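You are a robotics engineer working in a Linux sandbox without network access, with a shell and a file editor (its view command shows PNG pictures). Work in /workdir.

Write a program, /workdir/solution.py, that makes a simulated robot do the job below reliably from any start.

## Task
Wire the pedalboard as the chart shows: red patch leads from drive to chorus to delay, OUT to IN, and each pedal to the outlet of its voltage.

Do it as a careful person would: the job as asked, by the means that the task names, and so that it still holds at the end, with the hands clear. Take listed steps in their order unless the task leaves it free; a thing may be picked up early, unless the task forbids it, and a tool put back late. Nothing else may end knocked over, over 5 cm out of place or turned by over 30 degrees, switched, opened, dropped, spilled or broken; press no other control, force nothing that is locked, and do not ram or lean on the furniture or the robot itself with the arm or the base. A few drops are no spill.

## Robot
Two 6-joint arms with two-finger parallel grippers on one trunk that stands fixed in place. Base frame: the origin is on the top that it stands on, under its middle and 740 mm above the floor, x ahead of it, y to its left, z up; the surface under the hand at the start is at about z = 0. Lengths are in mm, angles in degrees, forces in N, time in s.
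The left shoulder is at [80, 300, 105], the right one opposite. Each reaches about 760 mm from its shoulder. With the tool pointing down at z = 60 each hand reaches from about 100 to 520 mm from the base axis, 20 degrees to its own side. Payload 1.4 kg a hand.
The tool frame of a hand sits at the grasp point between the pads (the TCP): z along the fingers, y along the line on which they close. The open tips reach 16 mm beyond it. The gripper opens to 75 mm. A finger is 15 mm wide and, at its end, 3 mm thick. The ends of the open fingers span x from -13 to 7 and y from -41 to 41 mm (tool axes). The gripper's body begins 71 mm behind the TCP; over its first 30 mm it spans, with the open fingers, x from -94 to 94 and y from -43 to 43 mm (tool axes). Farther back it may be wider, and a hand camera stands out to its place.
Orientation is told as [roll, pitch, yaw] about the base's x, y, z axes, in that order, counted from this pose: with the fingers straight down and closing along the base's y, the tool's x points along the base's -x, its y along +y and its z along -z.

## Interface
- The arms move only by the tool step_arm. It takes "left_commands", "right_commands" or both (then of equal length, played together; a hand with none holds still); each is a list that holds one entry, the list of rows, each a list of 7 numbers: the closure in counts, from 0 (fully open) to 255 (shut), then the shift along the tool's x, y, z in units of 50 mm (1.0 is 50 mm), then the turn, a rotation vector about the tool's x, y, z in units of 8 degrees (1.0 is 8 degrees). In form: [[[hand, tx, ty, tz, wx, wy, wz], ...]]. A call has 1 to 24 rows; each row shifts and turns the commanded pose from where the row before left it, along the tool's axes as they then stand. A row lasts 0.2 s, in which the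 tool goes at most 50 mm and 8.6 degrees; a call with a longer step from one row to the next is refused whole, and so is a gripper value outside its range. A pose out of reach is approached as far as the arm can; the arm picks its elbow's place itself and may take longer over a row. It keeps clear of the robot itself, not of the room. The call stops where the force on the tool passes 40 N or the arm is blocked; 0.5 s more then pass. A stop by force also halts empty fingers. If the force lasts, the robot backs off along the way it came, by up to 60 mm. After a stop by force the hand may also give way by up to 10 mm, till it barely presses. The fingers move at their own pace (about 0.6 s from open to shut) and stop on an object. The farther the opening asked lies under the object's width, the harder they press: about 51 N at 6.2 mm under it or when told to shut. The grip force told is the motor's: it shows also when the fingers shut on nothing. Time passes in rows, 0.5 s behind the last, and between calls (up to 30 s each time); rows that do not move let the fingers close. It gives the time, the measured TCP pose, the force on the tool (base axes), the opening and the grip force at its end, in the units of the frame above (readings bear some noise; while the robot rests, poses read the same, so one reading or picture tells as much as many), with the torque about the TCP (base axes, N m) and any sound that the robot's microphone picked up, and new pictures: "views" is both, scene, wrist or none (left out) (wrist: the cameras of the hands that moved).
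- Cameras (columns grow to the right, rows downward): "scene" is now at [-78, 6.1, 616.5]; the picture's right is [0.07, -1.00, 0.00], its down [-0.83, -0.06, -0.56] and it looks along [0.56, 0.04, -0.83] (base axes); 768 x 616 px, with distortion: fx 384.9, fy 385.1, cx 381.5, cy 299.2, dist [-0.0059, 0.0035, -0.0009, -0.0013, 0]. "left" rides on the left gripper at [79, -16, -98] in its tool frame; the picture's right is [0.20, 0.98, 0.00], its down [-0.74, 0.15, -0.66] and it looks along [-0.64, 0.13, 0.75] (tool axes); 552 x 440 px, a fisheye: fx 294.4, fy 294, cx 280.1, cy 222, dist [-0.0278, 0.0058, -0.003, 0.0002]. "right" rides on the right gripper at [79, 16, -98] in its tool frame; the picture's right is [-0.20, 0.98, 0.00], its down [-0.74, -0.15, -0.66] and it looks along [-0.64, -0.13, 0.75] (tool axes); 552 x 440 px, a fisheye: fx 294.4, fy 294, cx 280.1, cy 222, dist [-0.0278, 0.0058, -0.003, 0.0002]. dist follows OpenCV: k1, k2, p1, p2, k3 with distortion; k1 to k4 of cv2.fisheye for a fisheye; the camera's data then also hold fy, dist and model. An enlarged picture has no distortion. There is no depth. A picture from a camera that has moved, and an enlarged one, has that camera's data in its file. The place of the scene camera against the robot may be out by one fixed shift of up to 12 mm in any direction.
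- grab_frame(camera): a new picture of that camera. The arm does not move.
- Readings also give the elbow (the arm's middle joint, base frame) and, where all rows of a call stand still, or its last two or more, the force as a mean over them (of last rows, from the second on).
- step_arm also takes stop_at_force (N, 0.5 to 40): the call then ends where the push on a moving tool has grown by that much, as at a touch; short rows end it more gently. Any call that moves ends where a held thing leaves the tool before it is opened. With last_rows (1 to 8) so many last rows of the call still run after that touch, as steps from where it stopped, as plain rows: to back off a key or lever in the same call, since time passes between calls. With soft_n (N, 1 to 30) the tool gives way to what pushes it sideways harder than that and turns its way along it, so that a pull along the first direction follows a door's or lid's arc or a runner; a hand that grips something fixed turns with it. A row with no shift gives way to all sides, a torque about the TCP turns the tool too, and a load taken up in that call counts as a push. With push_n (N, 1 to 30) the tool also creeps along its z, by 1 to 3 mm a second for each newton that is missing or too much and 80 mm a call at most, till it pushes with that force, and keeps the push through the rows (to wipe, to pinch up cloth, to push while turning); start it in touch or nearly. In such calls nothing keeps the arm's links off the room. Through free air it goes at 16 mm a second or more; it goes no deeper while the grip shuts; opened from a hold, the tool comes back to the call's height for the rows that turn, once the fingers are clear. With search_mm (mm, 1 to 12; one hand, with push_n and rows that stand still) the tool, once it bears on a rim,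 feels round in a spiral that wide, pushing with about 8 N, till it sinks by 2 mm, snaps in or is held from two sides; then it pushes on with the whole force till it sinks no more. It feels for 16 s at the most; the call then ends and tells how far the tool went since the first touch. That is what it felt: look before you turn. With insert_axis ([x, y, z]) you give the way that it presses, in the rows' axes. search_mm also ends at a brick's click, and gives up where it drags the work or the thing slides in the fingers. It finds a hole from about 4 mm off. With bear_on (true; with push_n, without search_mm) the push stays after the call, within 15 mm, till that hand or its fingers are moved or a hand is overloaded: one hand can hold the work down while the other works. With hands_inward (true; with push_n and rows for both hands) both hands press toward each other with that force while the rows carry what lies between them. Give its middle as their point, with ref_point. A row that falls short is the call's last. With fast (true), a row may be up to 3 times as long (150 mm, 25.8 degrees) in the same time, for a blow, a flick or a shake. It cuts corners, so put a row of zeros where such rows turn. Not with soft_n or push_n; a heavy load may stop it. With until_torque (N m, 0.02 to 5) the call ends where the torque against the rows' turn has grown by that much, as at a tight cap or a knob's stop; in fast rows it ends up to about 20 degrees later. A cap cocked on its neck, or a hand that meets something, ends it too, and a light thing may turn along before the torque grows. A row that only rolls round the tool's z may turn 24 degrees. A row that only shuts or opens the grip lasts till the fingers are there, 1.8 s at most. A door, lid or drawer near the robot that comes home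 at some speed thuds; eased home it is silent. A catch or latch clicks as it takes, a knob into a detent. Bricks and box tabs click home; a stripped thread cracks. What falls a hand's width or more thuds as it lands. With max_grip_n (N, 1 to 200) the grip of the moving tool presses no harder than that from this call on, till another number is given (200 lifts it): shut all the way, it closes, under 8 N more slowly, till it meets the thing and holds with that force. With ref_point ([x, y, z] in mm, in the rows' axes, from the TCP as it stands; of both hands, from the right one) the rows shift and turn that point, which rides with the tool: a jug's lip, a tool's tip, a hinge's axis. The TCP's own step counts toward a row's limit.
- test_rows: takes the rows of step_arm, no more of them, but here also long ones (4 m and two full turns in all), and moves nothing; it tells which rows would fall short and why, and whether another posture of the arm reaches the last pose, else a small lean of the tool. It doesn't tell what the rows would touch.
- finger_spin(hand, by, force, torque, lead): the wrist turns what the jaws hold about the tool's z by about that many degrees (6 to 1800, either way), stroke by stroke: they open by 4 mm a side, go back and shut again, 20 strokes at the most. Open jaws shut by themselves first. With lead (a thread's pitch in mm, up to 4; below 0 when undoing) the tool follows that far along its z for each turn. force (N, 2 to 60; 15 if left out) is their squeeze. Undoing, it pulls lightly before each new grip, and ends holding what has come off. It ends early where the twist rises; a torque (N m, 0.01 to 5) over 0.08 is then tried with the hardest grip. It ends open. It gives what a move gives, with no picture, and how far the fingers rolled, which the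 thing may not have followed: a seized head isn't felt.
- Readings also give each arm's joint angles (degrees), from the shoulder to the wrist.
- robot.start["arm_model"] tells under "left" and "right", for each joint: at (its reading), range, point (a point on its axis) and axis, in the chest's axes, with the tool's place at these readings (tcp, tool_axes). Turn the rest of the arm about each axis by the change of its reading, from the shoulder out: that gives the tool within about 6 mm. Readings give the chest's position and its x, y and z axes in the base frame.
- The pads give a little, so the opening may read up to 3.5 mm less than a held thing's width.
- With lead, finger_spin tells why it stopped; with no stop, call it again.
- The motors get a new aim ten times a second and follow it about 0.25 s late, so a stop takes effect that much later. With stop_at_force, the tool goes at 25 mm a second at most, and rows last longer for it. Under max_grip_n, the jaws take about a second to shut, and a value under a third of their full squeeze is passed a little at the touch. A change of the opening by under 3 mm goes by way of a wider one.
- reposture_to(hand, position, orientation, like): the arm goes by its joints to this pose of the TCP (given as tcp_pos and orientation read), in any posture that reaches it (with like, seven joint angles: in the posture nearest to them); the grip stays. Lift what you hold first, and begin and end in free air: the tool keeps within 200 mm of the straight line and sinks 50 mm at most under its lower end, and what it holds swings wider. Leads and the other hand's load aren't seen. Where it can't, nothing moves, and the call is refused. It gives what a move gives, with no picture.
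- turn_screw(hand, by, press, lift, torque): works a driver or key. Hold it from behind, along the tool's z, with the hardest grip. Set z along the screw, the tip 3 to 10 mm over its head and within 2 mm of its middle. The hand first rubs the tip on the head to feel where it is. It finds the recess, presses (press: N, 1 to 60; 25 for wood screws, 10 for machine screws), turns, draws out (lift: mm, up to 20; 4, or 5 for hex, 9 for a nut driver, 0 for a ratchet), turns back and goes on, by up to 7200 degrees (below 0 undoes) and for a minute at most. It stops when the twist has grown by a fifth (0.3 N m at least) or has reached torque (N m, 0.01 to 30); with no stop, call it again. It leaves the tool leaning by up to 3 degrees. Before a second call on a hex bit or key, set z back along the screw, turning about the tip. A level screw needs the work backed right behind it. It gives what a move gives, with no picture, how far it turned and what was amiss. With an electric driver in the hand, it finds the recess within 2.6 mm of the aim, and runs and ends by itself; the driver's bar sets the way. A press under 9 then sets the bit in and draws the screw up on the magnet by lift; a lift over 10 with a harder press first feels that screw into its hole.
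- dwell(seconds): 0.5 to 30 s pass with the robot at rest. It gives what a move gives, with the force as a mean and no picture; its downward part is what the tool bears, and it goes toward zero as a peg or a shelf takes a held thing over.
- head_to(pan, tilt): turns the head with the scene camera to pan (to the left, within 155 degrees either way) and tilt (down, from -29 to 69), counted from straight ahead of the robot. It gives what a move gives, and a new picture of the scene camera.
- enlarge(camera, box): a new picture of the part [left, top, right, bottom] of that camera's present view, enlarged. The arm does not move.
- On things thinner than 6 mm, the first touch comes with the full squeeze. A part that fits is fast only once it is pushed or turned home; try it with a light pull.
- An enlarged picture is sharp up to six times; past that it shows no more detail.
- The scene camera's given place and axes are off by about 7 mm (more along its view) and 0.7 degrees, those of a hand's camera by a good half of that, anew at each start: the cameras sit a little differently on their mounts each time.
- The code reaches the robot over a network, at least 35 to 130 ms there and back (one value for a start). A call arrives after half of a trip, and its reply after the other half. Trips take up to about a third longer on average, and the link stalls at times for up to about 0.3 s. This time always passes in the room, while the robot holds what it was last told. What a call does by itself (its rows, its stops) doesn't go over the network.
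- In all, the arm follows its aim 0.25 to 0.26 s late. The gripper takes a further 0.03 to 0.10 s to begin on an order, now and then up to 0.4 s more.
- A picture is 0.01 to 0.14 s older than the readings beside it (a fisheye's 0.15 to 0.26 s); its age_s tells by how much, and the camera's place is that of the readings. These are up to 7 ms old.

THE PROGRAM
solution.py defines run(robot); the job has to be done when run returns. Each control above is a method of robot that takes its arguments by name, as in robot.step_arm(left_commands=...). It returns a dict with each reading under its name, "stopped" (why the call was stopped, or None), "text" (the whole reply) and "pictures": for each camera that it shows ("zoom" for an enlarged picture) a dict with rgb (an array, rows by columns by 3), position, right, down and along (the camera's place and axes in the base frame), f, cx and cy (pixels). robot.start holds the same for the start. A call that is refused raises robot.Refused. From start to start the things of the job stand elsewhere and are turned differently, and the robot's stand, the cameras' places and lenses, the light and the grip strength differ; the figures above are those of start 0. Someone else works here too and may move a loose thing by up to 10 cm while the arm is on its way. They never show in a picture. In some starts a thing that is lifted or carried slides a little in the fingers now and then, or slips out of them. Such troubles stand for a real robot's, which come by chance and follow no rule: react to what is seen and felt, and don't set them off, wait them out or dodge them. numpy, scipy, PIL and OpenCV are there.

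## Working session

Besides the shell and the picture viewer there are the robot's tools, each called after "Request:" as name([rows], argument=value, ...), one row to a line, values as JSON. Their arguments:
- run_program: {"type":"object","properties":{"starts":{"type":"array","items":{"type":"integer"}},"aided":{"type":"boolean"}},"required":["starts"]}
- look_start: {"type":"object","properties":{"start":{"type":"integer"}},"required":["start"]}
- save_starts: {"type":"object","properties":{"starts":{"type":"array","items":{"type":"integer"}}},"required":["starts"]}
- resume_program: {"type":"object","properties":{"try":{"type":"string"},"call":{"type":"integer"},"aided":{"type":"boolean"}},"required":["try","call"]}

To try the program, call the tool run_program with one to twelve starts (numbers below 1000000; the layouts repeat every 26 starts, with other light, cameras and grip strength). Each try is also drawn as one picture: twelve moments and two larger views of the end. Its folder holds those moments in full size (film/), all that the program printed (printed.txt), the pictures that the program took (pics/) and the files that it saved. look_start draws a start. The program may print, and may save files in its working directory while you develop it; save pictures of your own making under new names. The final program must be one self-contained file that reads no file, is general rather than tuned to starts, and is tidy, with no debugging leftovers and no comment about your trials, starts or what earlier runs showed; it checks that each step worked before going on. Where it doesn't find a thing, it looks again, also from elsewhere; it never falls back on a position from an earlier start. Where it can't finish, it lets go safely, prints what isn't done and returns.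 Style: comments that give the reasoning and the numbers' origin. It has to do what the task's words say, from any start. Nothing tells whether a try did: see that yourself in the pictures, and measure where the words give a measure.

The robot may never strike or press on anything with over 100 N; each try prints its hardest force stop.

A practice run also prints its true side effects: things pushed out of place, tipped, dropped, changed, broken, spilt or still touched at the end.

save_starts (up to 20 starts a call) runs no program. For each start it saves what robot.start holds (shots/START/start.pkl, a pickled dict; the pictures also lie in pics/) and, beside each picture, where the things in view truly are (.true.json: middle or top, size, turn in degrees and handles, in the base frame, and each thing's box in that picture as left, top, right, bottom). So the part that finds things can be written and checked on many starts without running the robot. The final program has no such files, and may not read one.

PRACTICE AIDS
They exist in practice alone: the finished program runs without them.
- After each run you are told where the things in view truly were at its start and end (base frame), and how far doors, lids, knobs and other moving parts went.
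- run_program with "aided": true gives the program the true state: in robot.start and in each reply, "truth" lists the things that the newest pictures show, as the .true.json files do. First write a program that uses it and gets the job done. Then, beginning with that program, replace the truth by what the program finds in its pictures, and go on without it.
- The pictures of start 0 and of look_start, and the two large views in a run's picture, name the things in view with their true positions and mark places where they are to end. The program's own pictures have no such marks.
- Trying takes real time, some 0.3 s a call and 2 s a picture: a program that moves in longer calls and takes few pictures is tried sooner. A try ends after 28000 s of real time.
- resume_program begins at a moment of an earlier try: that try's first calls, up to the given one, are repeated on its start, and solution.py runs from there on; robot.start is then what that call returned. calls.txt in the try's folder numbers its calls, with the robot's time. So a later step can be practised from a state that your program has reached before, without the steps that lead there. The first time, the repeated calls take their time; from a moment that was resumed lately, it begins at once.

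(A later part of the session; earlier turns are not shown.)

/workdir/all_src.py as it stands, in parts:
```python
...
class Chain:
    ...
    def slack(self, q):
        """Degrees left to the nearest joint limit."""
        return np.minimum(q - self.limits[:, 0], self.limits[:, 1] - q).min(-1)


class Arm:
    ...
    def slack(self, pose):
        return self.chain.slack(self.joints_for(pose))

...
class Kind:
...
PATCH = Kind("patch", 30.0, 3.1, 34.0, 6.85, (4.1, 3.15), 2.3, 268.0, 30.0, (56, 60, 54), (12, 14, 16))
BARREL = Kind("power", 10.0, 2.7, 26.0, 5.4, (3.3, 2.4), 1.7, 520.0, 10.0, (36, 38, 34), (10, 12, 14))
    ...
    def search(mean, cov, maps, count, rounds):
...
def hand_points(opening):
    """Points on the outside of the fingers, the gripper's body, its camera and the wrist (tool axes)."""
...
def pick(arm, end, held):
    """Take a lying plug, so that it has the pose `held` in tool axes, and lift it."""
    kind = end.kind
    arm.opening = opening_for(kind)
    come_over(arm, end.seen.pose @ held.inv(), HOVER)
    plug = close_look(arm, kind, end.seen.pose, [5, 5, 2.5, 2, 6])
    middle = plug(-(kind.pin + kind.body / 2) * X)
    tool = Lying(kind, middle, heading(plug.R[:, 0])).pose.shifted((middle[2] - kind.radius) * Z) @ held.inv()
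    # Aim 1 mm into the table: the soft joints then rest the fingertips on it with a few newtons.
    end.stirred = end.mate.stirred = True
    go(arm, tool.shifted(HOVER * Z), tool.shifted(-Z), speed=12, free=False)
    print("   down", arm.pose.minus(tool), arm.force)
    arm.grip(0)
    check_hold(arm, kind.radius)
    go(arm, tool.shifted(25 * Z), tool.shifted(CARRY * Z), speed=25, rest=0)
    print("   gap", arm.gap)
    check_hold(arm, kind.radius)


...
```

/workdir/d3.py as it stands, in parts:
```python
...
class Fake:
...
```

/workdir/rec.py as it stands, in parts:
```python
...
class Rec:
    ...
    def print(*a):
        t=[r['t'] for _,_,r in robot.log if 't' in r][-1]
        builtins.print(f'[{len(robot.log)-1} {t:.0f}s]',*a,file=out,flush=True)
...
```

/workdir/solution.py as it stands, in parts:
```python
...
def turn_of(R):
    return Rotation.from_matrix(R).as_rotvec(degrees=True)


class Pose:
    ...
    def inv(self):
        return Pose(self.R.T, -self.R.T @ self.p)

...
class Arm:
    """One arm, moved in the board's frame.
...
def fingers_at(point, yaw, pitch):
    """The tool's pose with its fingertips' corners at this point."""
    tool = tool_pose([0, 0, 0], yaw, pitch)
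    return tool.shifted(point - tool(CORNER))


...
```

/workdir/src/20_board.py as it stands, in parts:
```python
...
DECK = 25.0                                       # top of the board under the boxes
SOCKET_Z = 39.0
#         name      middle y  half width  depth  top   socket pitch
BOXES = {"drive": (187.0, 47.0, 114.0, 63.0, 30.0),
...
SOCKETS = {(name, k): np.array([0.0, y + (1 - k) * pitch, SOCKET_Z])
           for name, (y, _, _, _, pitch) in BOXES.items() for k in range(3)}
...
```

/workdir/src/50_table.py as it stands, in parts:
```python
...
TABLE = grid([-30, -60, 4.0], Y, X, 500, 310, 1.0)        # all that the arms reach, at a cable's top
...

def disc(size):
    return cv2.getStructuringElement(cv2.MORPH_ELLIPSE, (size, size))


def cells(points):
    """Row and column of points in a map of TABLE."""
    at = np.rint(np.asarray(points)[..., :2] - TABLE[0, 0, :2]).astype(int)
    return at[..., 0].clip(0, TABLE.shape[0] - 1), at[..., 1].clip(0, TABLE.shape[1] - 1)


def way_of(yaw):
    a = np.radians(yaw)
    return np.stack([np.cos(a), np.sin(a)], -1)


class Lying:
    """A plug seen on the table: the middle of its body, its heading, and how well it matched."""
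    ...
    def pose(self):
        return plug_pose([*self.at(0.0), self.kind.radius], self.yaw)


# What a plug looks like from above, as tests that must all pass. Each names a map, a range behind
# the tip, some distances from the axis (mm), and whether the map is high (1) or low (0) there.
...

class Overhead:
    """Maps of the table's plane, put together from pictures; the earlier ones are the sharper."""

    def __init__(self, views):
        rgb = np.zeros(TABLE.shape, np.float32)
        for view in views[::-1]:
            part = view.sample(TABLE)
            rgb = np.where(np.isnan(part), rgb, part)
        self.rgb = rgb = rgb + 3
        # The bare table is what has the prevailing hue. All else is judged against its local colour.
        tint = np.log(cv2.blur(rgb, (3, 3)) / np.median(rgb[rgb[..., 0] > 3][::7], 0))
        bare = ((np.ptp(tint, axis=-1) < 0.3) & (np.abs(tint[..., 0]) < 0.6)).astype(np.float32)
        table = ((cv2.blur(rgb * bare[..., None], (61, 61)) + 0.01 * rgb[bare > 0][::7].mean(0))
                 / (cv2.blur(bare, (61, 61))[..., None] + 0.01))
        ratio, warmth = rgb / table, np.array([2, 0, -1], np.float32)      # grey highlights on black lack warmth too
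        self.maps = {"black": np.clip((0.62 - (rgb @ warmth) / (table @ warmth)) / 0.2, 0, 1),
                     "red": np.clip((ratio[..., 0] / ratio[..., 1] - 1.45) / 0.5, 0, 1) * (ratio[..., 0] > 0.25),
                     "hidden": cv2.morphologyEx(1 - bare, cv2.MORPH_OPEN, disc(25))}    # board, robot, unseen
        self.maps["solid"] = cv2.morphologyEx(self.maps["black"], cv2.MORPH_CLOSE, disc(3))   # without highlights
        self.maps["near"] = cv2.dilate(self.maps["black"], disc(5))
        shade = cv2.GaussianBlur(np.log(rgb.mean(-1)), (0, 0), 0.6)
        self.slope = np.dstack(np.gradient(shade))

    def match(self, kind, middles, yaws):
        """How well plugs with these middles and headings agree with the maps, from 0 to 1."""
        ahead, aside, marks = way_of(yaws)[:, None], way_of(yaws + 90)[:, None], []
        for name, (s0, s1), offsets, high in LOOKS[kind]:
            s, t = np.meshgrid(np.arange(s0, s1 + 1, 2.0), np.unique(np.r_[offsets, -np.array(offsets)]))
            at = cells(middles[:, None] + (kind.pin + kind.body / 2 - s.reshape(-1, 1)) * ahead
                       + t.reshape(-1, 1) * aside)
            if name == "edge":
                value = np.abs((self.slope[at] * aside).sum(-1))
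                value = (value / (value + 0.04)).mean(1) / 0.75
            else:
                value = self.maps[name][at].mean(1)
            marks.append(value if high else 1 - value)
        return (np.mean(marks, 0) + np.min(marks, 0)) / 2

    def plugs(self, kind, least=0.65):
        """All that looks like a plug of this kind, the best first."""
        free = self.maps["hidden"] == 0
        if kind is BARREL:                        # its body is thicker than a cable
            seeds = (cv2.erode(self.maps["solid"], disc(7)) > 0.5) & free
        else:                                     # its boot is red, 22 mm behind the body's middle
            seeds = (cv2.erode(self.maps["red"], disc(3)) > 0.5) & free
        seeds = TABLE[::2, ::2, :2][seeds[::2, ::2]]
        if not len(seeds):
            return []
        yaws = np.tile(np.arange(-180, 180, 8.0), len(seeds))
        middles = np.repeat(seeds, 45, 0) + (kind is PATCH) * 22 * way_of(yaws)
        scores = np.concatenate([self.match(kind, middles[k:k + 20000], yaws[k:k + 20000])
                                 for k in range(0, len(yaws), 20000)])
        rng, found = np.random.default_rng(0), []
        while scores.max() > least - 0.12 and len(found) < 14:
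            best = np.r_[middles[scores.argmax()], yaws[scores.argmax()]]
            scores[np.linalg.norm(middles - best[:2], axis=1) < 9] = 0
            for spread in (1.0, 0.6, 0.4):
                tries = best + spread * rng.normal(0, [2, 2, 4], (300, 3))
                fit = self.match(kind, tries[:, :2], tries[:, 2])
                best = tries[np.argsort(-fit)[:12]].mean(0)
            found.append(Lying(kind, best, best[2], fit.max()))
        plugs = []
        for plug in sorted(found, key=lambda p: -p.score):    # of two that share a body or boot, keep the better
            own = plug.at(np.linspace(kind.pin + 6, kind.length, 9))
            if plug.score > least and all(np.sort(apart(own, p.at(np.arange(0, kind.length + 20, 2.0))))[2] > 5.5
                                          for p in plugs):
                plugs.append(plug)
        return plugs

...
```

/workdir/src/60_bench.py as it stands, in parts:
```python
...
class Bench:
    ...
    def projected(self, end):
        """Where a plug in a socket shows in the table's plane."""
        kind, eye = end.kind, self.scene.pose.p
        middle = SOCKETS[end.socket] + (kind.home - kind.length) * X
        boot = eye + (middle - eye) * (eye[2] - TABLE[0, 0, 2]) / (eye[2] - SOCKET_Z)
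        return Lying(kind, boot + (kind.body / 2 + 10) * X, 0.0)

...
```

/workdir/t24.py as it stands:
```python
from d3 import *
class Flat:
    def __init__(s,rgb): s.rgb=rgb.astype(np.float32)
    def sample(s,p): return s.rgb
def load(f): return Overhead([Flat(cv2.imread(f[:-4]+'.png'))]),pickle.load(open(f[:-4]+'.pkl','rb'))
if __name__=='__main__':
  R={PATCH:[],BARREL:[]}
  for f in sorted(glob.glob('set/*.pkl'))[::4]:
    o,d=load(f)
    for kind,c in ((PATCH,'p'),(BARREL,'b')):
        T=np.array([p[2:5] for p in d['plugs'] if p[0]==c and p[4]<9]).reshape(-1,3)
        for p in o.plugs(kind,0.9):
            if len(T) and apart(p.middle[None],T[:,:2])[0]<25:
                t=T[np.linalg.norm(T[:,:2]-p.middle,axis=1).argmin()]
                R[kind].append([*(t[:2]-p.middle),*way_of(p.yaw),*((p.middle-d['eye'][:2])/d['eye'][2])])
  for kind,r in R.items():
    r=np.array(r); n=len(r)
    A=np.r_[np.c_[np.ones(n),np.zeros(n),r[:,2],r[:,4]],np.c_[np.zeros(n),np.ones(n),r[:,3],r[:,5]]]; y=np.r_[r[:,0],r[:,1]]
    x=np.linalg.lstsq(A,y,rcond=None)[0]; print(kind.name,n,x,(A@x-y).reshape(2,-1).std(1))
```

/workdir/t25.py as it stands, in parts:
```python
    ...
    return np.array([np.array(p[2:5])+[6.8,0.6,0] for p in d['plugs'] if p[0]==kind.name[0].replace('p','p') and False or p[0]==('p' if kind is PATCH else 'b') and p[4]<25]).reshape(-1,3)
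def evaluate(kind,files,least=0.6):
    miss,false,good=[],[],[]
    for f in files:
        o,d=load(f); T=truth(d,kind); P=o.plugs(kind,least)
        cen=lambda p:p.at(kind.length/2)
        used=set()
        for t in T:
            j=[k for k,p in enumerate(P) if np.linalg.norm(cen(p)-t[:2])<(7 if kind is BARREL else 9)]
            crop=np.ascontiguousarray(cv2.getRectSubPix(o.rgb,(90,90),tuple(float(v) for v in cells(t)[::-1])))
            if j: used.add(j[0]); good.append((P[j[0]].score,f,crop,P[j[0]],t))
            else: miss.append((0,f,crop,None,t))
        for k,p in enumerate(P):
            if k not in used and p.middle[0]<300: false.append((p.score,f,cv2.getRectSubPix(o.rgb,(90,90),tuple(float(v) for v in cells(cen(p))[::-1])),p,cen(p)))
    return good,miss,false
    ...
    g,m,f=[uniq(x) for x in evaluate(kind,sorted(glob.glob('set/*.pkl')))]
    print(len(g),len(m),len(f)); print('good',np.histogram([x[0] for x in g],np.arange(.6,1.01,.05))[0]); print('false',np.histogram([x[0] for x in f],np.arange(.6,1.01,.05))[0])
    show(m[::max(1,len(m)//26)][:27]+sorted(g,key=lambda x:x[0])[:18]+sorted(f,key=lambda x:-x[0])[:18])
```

View /workdir/v/a.png

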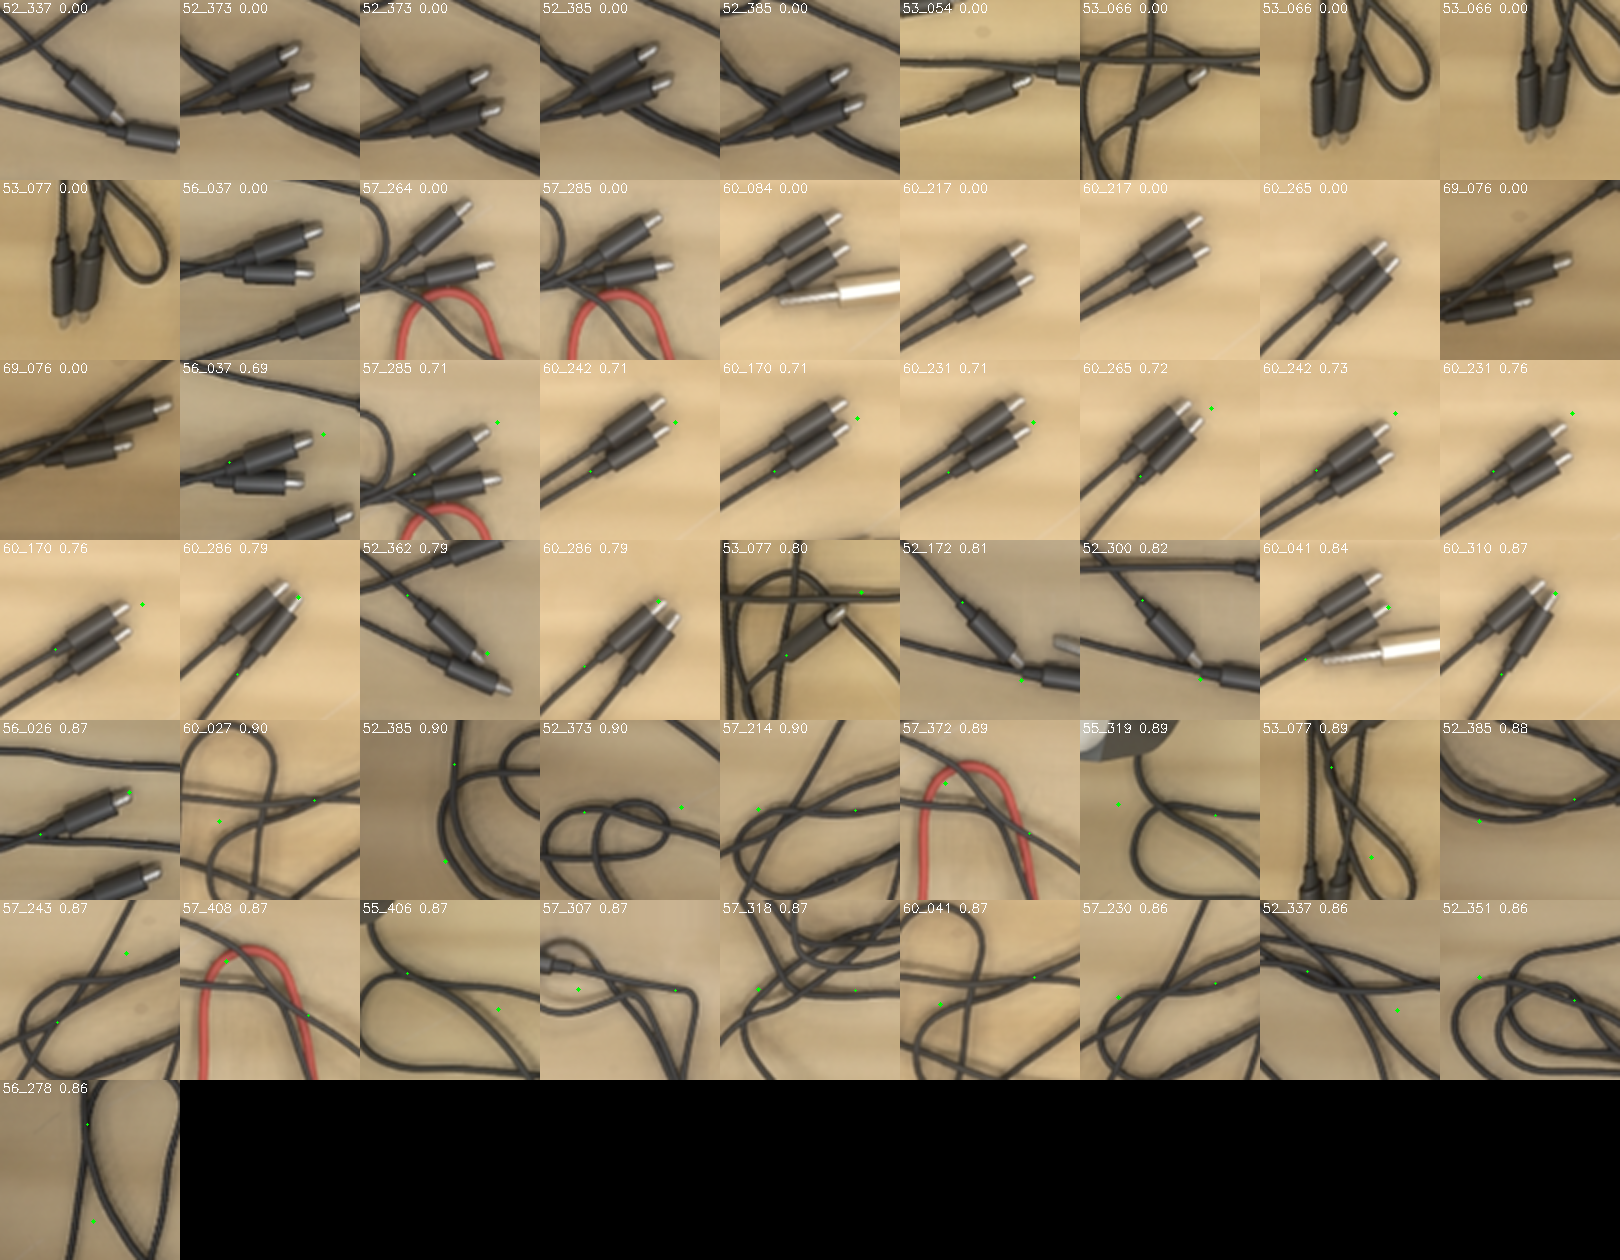

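```bash
cd /workdir && python - <<'E'
p='src/50_table.py'; s=open(p).read()
a=s.index('# What a plug looks like from above'); b=s.index('class Overhead')
s=s[:a]+'''# What a plug looks like from above. Each test names a map, a range behind the tip, some distances
# from the axis (mm), whether the map is high (1) or low (0) there, and how much of the match its
# failure takes on one side and on both. Neighbours may touch a plug, so what is around it counts less.
LOOKS = {
    BARREL: [("solid", (12, 34), (0, 2, 3.8), 1, 1, 0), ("solid", (12, 16), (3.5,), 1, 0.5, 0),
             ("solid", (30, 34), (3.5,), 1, 0.4, 0), ("black", (38, 54), (0,), 1, 0.6, 0),
             ("metal", (3, 7), (0,), 1, 0.25, 0), ("solid", (1, 7), (0,), 0, 0.6, 0),
             ("solid", (12, 34), (8,), 0, 0.08, 0.3), ("solid", (39, 49), (5.5,), 0, 0.06, 0.15),
             ("solid", (1, 7), (5,), 0, 0.08, 0.2)],
    PATCH: [("red", (66, 84), (0, 1.5), 1, 0.6, 0), ("red", (66, 72), (2.7,), 1, 0.4, 0),
            ("red", (66, 80), (6.5,), 0, 0.15, 0.3), ("red", (34, 60), (0, 3), 0, 0.6, 0),
            ("hidden", (20, 60), (0,), 0, 0.6, 0), ("edge", (32, 62), (7,), 1, 0.3, 0.4),
            ("edge", (2, 28), (3.1,), 1, 0.3, 0.4)]}


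'''+s[b:]
a=s.index("        ratio, warmth ="); b=s.index("        shade =")
s=s[:a]+'''        ratio, hue = rgb / table, np.array([2, 0, -1], np.float32)
        warmth = (rgb @ hue) / (table @ hue)      # about 0.15 on black, grey highlights included, and 0.6 in shadows
        self.maps = {"black": ramp(warmth, 0.62, 0.42),
                     "solid": cv2.morphologyEx(ramp(warmth, 0.5, 0.32), cv2.MORPH_CLOSE, disc(3)),
                     "metal": cv2.dilate(ramp(ratio[..., 2], 0.6, 0.95) * ramp(ratio[..., 2] / ratio[..., 0], 1.05, 1.3), disc(3)),
                     "red": ramp(ratio[..., 0] / ratio[..., 1], 1.45, 1.95) * (ratio[..., 0] > 0.25),
                     "hidden": cv2.morphologyEx(1 - bare, cv2.MORPH_OPEN, disc(25))}    # board, robot, unseen
        self.ratio=ratio
'''+s[b:]
a=s.index("        ahead, aside, marks ="); b=s.index("    def plugs(")
s=s[:a]+'''        ahead, aside, score = way_of(yaws)[:, None], way_of(yaws + 90)[:, None], 1.0
        for name, (s0, s1), offsets, high, either, both in LOOKS[kind]:
            s, t = np.meshgrid(np.arange(s0, s1 + 1, 2.0), offsets)
            axis = middles[:, None] + (kind.pin + kind.body / 2 - s.reshape(-1, 1)) * ahead
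            at = cells(axis + np.multiply.outer([t.ravel(), -t.ravel()], np.ones(2))[:, None] * aside)
            if name == "edge":
                value = np.abs((self.slope[at] * aside).sum(-1))
                value = np.minimum((value / (value + 0.04)).mean(-1) / 0.75, 1)
            else:
                value = self.maps[name][at].mean(-1)
            fails = np.abs(high - value)
            score = score * (1 - either * fails.max(0) - both * fails.min(0))
        return score

'''+s[b:]
s=s.replace('''def disc(size):''','''def ramp(value, none, full):
    return np.clip((value - none) / (full - none), 0, 1)


def disc(size):''')
s=s.replace("while scores.max() > least - 0.12 and","while scores.max() > least - 0.25 and")
open(p,'w').write(s)
E
sed -i 's/np.arange(.6,1.01,.05)/np.arange(.4,1.01,.05)/g; s/least=0.6)/least=0.4)/' t25.py; sed -i 's/def __init__(s,rgb): s.rgb=rgb.astype(np.float32)/def __init__(s,rgb,eye=None): s.rgb=rgb.astype(np.float32); s.pose=Pose(p=eye)/; s/^def load.*/def load(f):\n    d=pickle.load(open(f[:-4]+".pkl","rb")); return Overhead([Flat(cv2.imread(f[:-4]+".png"),d["eye"])]),d/' t24.py; time python t25.py b
```

```text
263 14 263
good [ 0  0  1  0  0  0  0 31 15 17 36 76]
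false [37 54 40 40 39 20 30  2  1  0  0  0]
real	0m59.836s
user	0m58.201s
sys	0m1.404s
```

View /workdir/v/a.png

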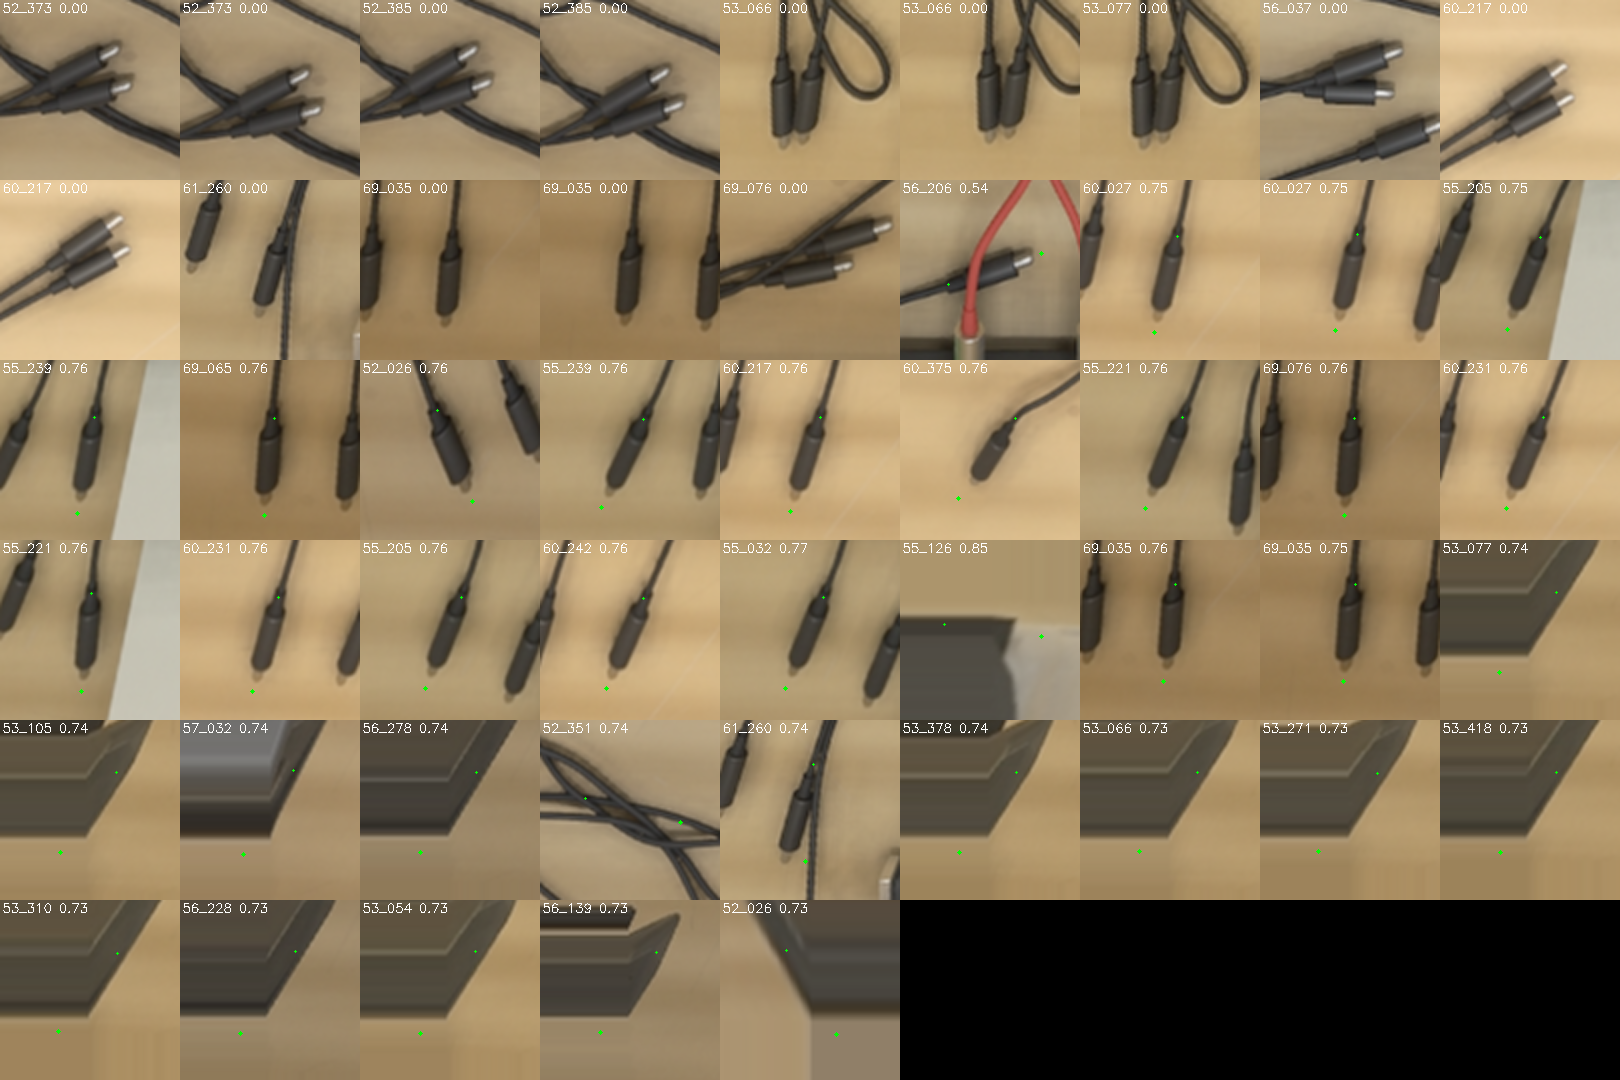

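```bash
cd /workdir && python - <<'E'
p='src/50_table.py'; s=open(p).read()
a=s.index('# What a plug looks like from above'); b=s.index('class Overhead')
s=s[:a]+'''# What a plug looks like from above. Each test names a map, a range behind the tip, some distances
# from the axis (mm), whether the map is high (1) or low (0) there, and how much of the match is
# lost where the worse and the better side fail it. A power plug is known by its outline if it lies
# alone, or by its bright pin, which shows unless it points away from the camera.
BLACK_BODY = [("solid", (12, 34), (0, 2, 3.8), 1, 1, 0), ("solid", (12, 16), (3.5,), 1, 0.5, 0),
              ("solid", (30, 34), (3.5,), 1, 0.4, 0), ("black", (38, 54), (0,), 1, 0.6, 0),
              ("hidden", (12, 34), (0,), 0, 1, 0)]
LOOKS = {
    BARREL: [BLACK_BODY + [("solid", (-8, 2), (0, 3), 0, 0.7, 0), ("solid", (-2, 4), (5.5,), 0, 0.3, 0.3),
                           ("solid", (12, 34), (9,), 0, 0.3, 0.4), ("solid", (41, 51), (6,), 0, 0.3, 0.3)],
             BLACK_BODY + [("metal", (3, 7), (0,), 1, 0.7, 0), ("solid", (1, 7), (0,), 0, 0.6, 0),
                           ("metal", (1, 7), (7,), 0, 0.1, 0.6), ("solid", (12, 34), (8,), 0, 0.04, 0.2),
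                           ("solid", (39, 49), (5.5,), 0, 0.04, 0.1), ("solid", (1, 7), (5,), 0, 0.04, 0.1)]],
    PATCH: [[("red", (66, 84), (0, 1.5), 1, 0.6, 0), ("red", (66, 72), (2.7,), 1, 0.4, 0),
             ("red", (66, 80), (6.5,), 0, 0.15, 0.3), ("red", (34, 60), (0, 3), 0, 0.6, 0),
             ("hidden", (20, 60), (0,), 0, 0.6, 0), ("edge", (32, 62), (7,), 1, 0.3, 0.4),
             ("edge", (2, 28), (3.1,), 1, 0.3, 0.4)]]}


'''+s[b:]
s=s.replace('''                     "hidden": cv2.morphologyEx(1 - bare, cv2.MORPH_OPEN, disc(25))}    # board, robot, unseen
        self.ratio=ratio
''','''                     "hidden": cv2.dilate(cv2.erode(1 - bare, disc(39)), disc(55)) * (1 - bare)}    # board, robot, unseen
        self.eye = views[0].pose.p
''')
a=s.index("        ahead, aside, score ="); b=s.index("    def plugs(")
s=s[:a]+'''        ahead, aside = way_of(yaws)[:, None], way_of(yaws + 90)[:, None]

        def passes(name, span, offsets, high, worse, better):
            s, t = (a.reshape(-1, 1) for a in np.meshgrid(np.arange(span[0], span[1] + 1, 2.0), offsets))
            axis = middles[:, None] + (kind.pin + kind.body / 2 - s) * ahead
            at = cells([axis + t * aside, axis - t * aside])
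            if name == "edge":
                value = np.abs((self.slope[at] * aside).sum(-1))
                value = np.minimum((value / (value + 0.04)).mean(-1) / 0.75, 1)
            else:
                value = self.maps[name][at].mean(-1)
            return 1 - np.array([better, worse]) @ np.sort(np.abs(high - value), 0)
        return np.max([np.prod([passes(*test) for test in look], 0) for look in LOOKS[kind]], 0)

'''+s[b:]
open(p,'w').write(s)
E
sed -i 's/np.arange(.4,1.01,.05)/np.arange(.4,1.06,.05)/g' t25.py; time python t25.py b
```

```text
275 0 220
good [  0   0   0   1   1   0   1   1   3  11  29  68 160]
false [47 57 40 32 18  4  3 13  4  0  2  0  0]
real	2m15.624s
user	2m11.987s
sys	0m2.641s
```

View /workdir/v/a.png

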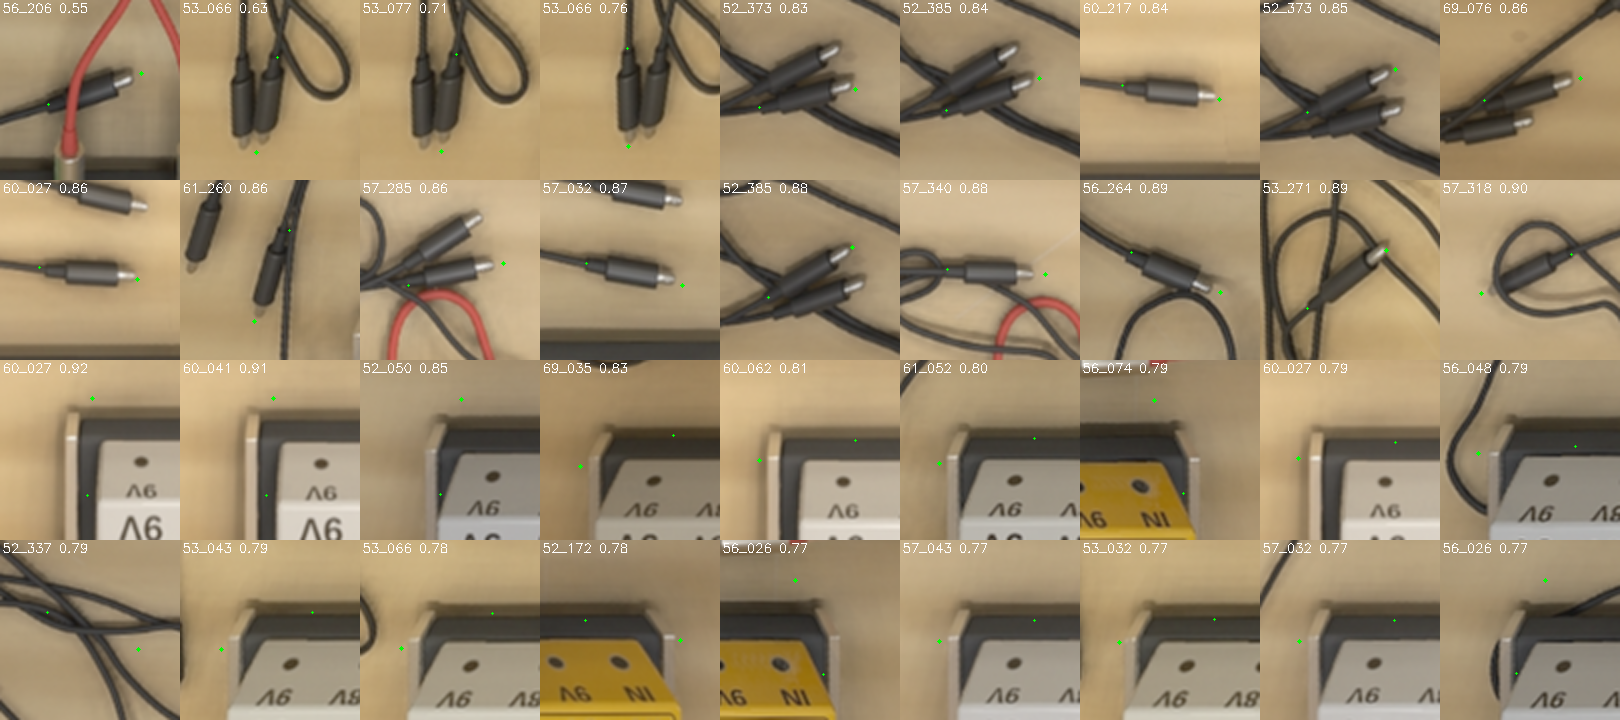

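```bash
cd /workdir && python - <<'E'
p='src/50_table.py'; s=open(p).read()
s=s.replace('''        self.eye = views[0].pose.p
''','''        self.eye = views[0].pose.p
        board = self.shows_at(np.array(list(itertools.product(*np.transpose(BOARD)))))
        cv2.fillConvexPoly(self.maps["hidden"], cv2.convexHull(np.stack(cells(board)[::-1], -1)), 1)
''')
s=s.replace('''    def match(self''','''    def shows_at(self, points):
        """Where points above the table show in the maps."""
        return self.eye + (points - self.eye) * (self.eye[2] - TABLE[0, 0, 2]) / (self.eye[2] - points[..., 2:])

    def match(self''')
s=s.replace("            found.append(Lying(kind, best, best[2], fit.max()))","""            lean = (self.shows_at(np.r_[best[:2], kind.radius]) - best)[:2]       # its axis is above a cable's top
            found.append(Lying(kind, best[:2] - lean, best[2], fit.max()))""")
open(p,'w').write(s)
p='src/20_board.py'; s=open(p).read()
s=s.replace('''SOCKET_Z = 39.0
''','''BOARD = (-13, -253, 0), (140, 253, DECK + 3)      # its corners, with the cheeks at its ends
SOCKET_Z = 39.0
''')
open(p,'w').write(s)
p='src/60_bench.py'; s=open(p).read()
s=s.replace('''        kind, eye = end.kind, self.scene.pose.p
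        middle = SOCKETS[end.socket] + (kind.home - kind.length) * X
        boot = eye + (middle - eye) * (eye[2] - TABLE[0, 0, 2]) / (eye[2] - SOCKET_Z)
''','''        kind = end.kind
        boot = self.overhead.shows_at(SOCKETS[end.socket] + (kind.home - kind.length) * X)
''')
open(p,'w').write(s)
E
time python t25.py p
```

```text
113 0 105
good [ 0  0  0  1  0  2  2  7  8 19 18 36 20]
false [53 26 11  3  4  5  3  0  0  0  0  0  0]
real	1m38.972s
user	1m37.491s
sys	0m0.884s
```

View /workdir/v/a.png

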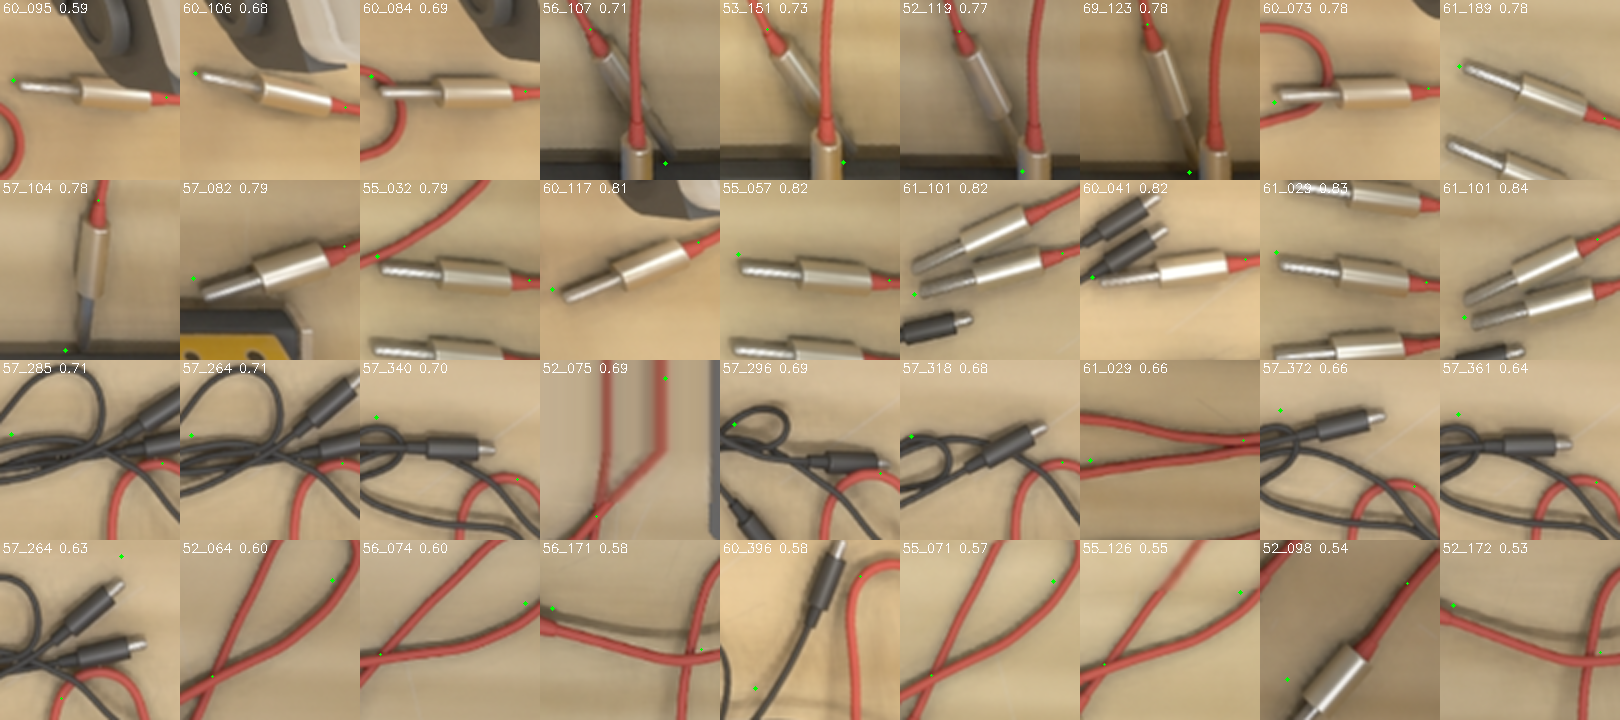

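```bash
cd /workdir && cat > x1.py <<'E'
def run(robot):
    import pickle,re
    arm=Arm(robot,'left'); res=[]
    for y in (-60,0,60,120,180,240,300,360,420):
        for yaw,pitch in ((0,20),(-45,20),(-90,20),(-135,20),(45,20),(90,20),(0,5),(-90,5)):
            cmd=arm.read; rows=[]; xs=list(range(300,-21,-16))
            for x in xs:
                g=fingers_at([x,y,8],yaw,pitch); st=cmd.inv()@g; cmd=g
                rows.append([0,*map(float,st.p/50),*map(float,turn_of(st.R)/8)])
            try: t=robot.test_rows(left_commands=[rows])['text']
            except robot.Refused as e: t='REF '+str(e)
            res.append((y,yaw,pitch,t))
    pickle.dump(res,open('res.pkl','wb'))
E
cat src/10* src/20* src/30* src/40* src/50* src/60* src/70* x1.py > solution.py
```

```text
(no output)
```

Request:
run_program(starts=[0])

```text
start 0: the program ran to its end; ended at 5 s after 72 calls; force stops 0; side effects: none; picture: runs/016_start0/film.png
truly, at the start (base frame, mm): red patch lead middle [158.0, 316.0, 3.0]; patch plug middle [229.0, 239.0, 7.0], turned -14.0 degrees; patch plug middle [195.0, 218.0, 7.0], turned -22.0 degrees; red patch lead middle [331.0, 256.0, 3.0]; patch plug middle [349.0, 153.0, 7.0], turned -47.0 degrees; patch plug middle [309.0, 154.0, 7.0], turned -55.0 degrees; black power lead middle [218.0, -146.0, 2.0]; black power plug middle [221.0, 5.0, 6.0], turned -1.0 degrees; black power plug middle [261.0, -1.0, 6.0], turned 2.0 degrees; black power lead middle [339.0, -130.0, 2.0]; black power plug middle [314.0, 11.0, 6.0], turned 24.0 degrees; black power plug middle [352.0, 23.0, 6.0], turned 24.0 degrees; black power lead middle [467.0, -275.0, 2.0]; black power plug middle [597.0, -199.0, 6.0], turned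 -60.0 degrees; black power plug middle [612.0, -236.0, 6.0], turned -56.0 degrees; pedalboard middle [458.0, 83.0, 40.0], turned -90.0 degrees
truly, at the end (base frame, mm): red patch lead middle [158.0, 316.0, 3.0]; patch plug middle [229.0, 239.0, 7.0], turned -14.0 degrees; patch plug middle [195.0, 218.0, 7.0], turned -22.0 degrees; red patch lead middle [331.0, 256.0, 3.0]; patch plug middle [349.0, 153.0, 7.0], turned -47.0 degrees; patch plug middle [309.0, 154.0, 7.0], turned -55.0 degrees; black power lead middle [218.0, -146.0, 2.0]; black power plug middle [221.0, 5.0, 6.0], turned -1.0 degrees; black power plug middle [261.0, -1.0, 6.0], turned 2.0 degrees; black power lead middle [339.0, -130.0, 2.0]; black power plug middle [314.0, 11.0, 6.0], turned 24.0 degrees; black power plug middle [352.0, 23.0, 6.0], turned 24.0 degrees; black power lead middle [467.0, -275.0, 2.0]; black power plug middle [597.0, -199.0, 6.0], turned -60.0 degrees; black power plug middle [612.0, -236.0, 6.0], turned -56.0 degrees; pedalboard middle [458.0, 83.0, 40.0], turned -90.0 degrees
```

```bash
cd /workdir && python - <<'E'
import pickle,re
res=pickle.load(open('runs/016_start0/res.pkl','rb'))
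for k in (0,8,9,42): print(res[k][:3],res[k][3][:700],'\n')
E
```

```text
(-60, 0, 20) left hand would fall short: row 16, 17, 18, 19, 20, 21 (row 16: the arm would meet the robot's body; short by 8.0 mm and 0.0 degrees; no clear posture reaches the last pose from here) 

(0, 0, 20) left hand would fall short: row 10, 11, 12, 13, 14, 15, 16, 17, 18, 19, 20, 21 (row 10: the arm would meet the robot's body; short by 6.0 mm and 0.0 degrees; no clear posture reaches the last pose from here) 

(0, -45, 20) left hand would fall short: row 15, 16, 17, 18, 19, 20, 21 (row 15: the arm would meet the robot's body; short by 17.0 mm and 0.0 degrees; no clear posture reaches the last pose from here) 

(240, -90, 20) left hand would fall short: row 9, 10, 11, 12, 13, 14, 15, 16, 17, 18, 19, 20, 21 (row 9: the arm would meet the robot's body; short by 8.0 mm and 0.0 degrees; no clear posture reaches the last pose from here) 
```

```bash
cd /workdir && cat > t26.py <<'E'
from d3 import *
import re
res=pickle.load(open('runs/016_start0/res.pkl','rb'))
st=pickle.load(open('shots/0/start.pkl','rb')); arm=Arm(Fake(st),'left')
xs=list(range(300,-21,-16))
for y,yaw,pitch,t in res:
    m=re.search(r'\(row (\d+): ([^;]*); short by ([\d.]+)',t)
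    if not m: print(y,yaw,pitch,'ok',end=' | '); continue
    k=int(m[1])-1; x=xs[k]+float(m[3])
    tool=fingers_at([x,y,8],yaw,pitch); P=tool(hand_points(20))
    d0=np.hypot(P[:,0],P[:,1]); d1=np.hypot(P[:,0]-60,P[:,1]-300); W=tool(arm.chain.wrist)
    print((y,yaw,pitch),m[2][-12:],x,'col %.0f foot %.0f low %.0f wr %.0f sl %.0f'%(d0.min(),d1.min(),d1[P[:,2]<70].min(),np.hypot(W[0]-60,W[1]-300),arm.slack(tool)))
E
python t26.py
```

```text
(-60, 0, 20) robot's body 68.0 col 19 foot 312 low 323 wr 360 sl 27
(-60, -45, 20) robot's body 137.0 col 21 foot 238 low 317 wr 355 sl 49
(-60, -90, 20) robot's body 79.0 col 32 foot 220 low 323 wr 345 sl 54
(-60, -135, 20) robot's body 84.0 col 54 foot 258 low 308 wr 351 sl 45
(-60, 45, 20) he shoulder) 191.0 col 135 foot 315 low 348 wr 390 sl -1
(-60, 90, 20) he shoulder) 384.0 col 336 foot 405 low 449 wr 496 sl -23
(-60, 0, 5) robot's body 56.0 col 32 foot 312 low 323 wr 361 sl 31
(-60, -90, 5) robot's body 28.0 col 15 foot 249 low 337 wr 395 sl 33
(0, 0, 20) robot's body 162.0 col 22 foot 257 low 271 wr 312 sl 39
(0, -45, 20) robot's body 93.0 col 21 foot 183 low 250 wr 290 sl 51
(0, -90, 20) robot's body 104.0 col 56 foot 160 low 263 wr 288 sl 50
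(0, -135, 20) robot's body 112.0 col 35 foot 219 low 253 wr 296 sl 46
(0, 45, 20) he shoulder) 173.0 col 90 foot 253 low 286 wr 327 sl -0
(0, 90, 20) he shoulder) 360.0 col 312 foot 345 low 389 wr 435 sl -20
(0, 0, 5) robot's body 113.0 col 2 foot 255 low 265 wr 312 sl 35
(0, -90, 5) robot's body 104.0 col 57 foot 190 low 277 wr 337 sl 38
(60, 0, 20) robot's body 130.0 col 27 foot 193 low 206 wr 246 sl 39
(60, -45, 20) robot's body 88.0 col 57 foot 127 low 189 wr 230 sl 39
(60, -90, 20) robot's body 92.0 col 44 foot 100 low 203 wr 227 sl 37
(60, -135, 20) robot's body 55.0 col 17 foot 137 low 187 wr 229 sl 39
(60, 45, 20) he shoulder) 154.0 col 35 foot 192 low 223 wr 264 sl -0
(60, 90, 20) he shoulder) 339.0 col 291 foot 290 low 332 wr 378 sl -16
(60, 0, 5) robot's body 57.0 col 32 foot 193 low 203 wr 242 sl 35
(60, -90, 5) robot's body 99.0 col 51 foot 129 low 217 wr 277 sl 40
(120, 0, 20) he shoulder) -15.0 col 72 foot 132 low 160 wr 201 sl -0
120 -45 20 ok | (120, -90, 20) robot's body 135.0 col 103 foot 58 low 148 wr 181 sl 30
120 -135 20 ok | (120, 45, 20) he shoulder) 133.0 col 40 foot 131 low 160 wr 201 sl -0
(120, 90, 20) he shoulder) 320.0 col 280 foot 242 low 280 wr 325 sl -11
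120 0 5 ok | (120, -90, 5) robot's body 81.0 col 43 foot 70 low 157 wr 215 sl 39
(180, 0, 20) robot's body 123.0 col 147 foot 73 low 87 wr 129 sl 25
(180, -45, 20) robot's body 223.0 col 237 foot 60 low 163 wr 187 sl 30
(180, -90, 20) robot's body 153.0 col 156 foot 61 low 100 wr 140 sl 25
(180, -135, 20) robot's body 144.0 col 166 foot 96 low 108 wr 145 sl 28
(180, 45, 20) robot's body 149.0 col 93 foot 100 low 117 wr 152 sl 13
(180, 90, 20) he shoulder) 305.0 col 275 foot 205 low 238 wr 280 sl -2
(180, 0, 5) robot's body 110.0 col 147 foot 79 low 87 wr 146 sl 28
(180, -90, 5) robot's body 146.0 col 132 foot 54 low 109 wr 176 sl 32
(240, 0, 20) robot's body 175.0 col 210 foot 28 low 81 wr 116 sl 22
(240, -45, 20) robot's body 238.0 col 290 foot 58 low 139 wr 174 sl 29
(240, -90, 20) robot's body 180.0 col 220 foot 72 low 86 wr 128 sl 25
(240, -135, 20) he shoulder) 307.0 col 323 foot 182 low 218 wr 262 sl -8
(240, 45, 20) robot's body 182.0 col 158 foot 81 low 92 wr 132 sl 26
(240, 90, 20) he shoulder) 205.0 col 199 foot 97 low 122 wr 163 sl -1
(240, 0, 5) robot's body 133.0 col 208 foot 27 low 55 wr 123 sl 24
(240, -90, 5) robot's body 164.0 col 188 foot 71 low 76 wr 140 sl 27
(300, 0, 20) robot's body 261.0 col 293 foot 61 low 164 wr 186 sl 30
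(300, -45, 20) robot's body 181.0 col 293 foot 49 low 68 wr 111 sl 22
(300, -90, 20) robot's body 192.0 col 276 foot 84 low 96 wr 133 sl 21
(300, -135, 20) he shoulder) 318.0 col 373 foot 179 low 223 wr 269 sl -21
(300, 45, 20) robot's body 184.0 col 208 foot 52 low 71 wr 114 sl 22
(300, 90, 20) robot's body 192.0 col 225 foot 84 low 96 wr 133 sl 21
(300, 0, 5) robot's body 229.0 col 292 foot 58 low 146 wr 203 sl 37
(300, -90, 5) robot's body 190.0 col 252 foot 83 low 93 wr 134 sl 26
(360, 0, 20) robot's body 251.0 col 345 foot 58 low 155 wr 186 sl 30
(360, -45, 20) robot's body 180.0 col 340 foot 80 low 90 wr 130 sl 26
(360, -90, 20) he shoulder) 206.0 col 335 foot 98 low 123 wr 164 sl -1
(360, -135, 20) he shoulder) 331.0 col 425 foot 198 low 245 wr 291 sl -33
(360, 45, 20) robot's body 198.0 col 267 foot 22 low 104 wr 136 sl 23
(360, 90, 20) robot's body 182.0 col 266 foot 74 low 88 wr 130 sl 25
(360, 0, 5) robot's body 216.0 col 344 foot 53 low 135 wr 199 sl 36
(360, -90, 5) robot's body 192.0 col 304 foot 84 low 106 wr 135 sl 17
(420, 0, 20) robot's body 121.0 col 378 foot 72 low 86 wr 128 sl 25
(420, -45, 20) robot's body 146.0 col 375 foot 98 low 116 wr 151 sl 12
(420, -90, 20) he shoulder) 305.0 col 439 foot 205 low 238 wr 280 sl -3
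(420, -135, 20) he shoulder) 348.0 col 479 foot 235 low 282 wr 326 sl -42
(420, 45, 20) robot's body 211.0 col 327 foot 53 low 155 wr 178 sl 29
(420, 90, 20) robot's body 142.0 col 300 foot 50 low 94 wr 133 sl 24
(420, 0, 5) robot's body 108.0 col 383 foot 79 low 87 wr 145 sl 28
(420, -90, 5) he shoulder) 220.0 col 370 foot 115 low 157 wr 182 sl -0
```

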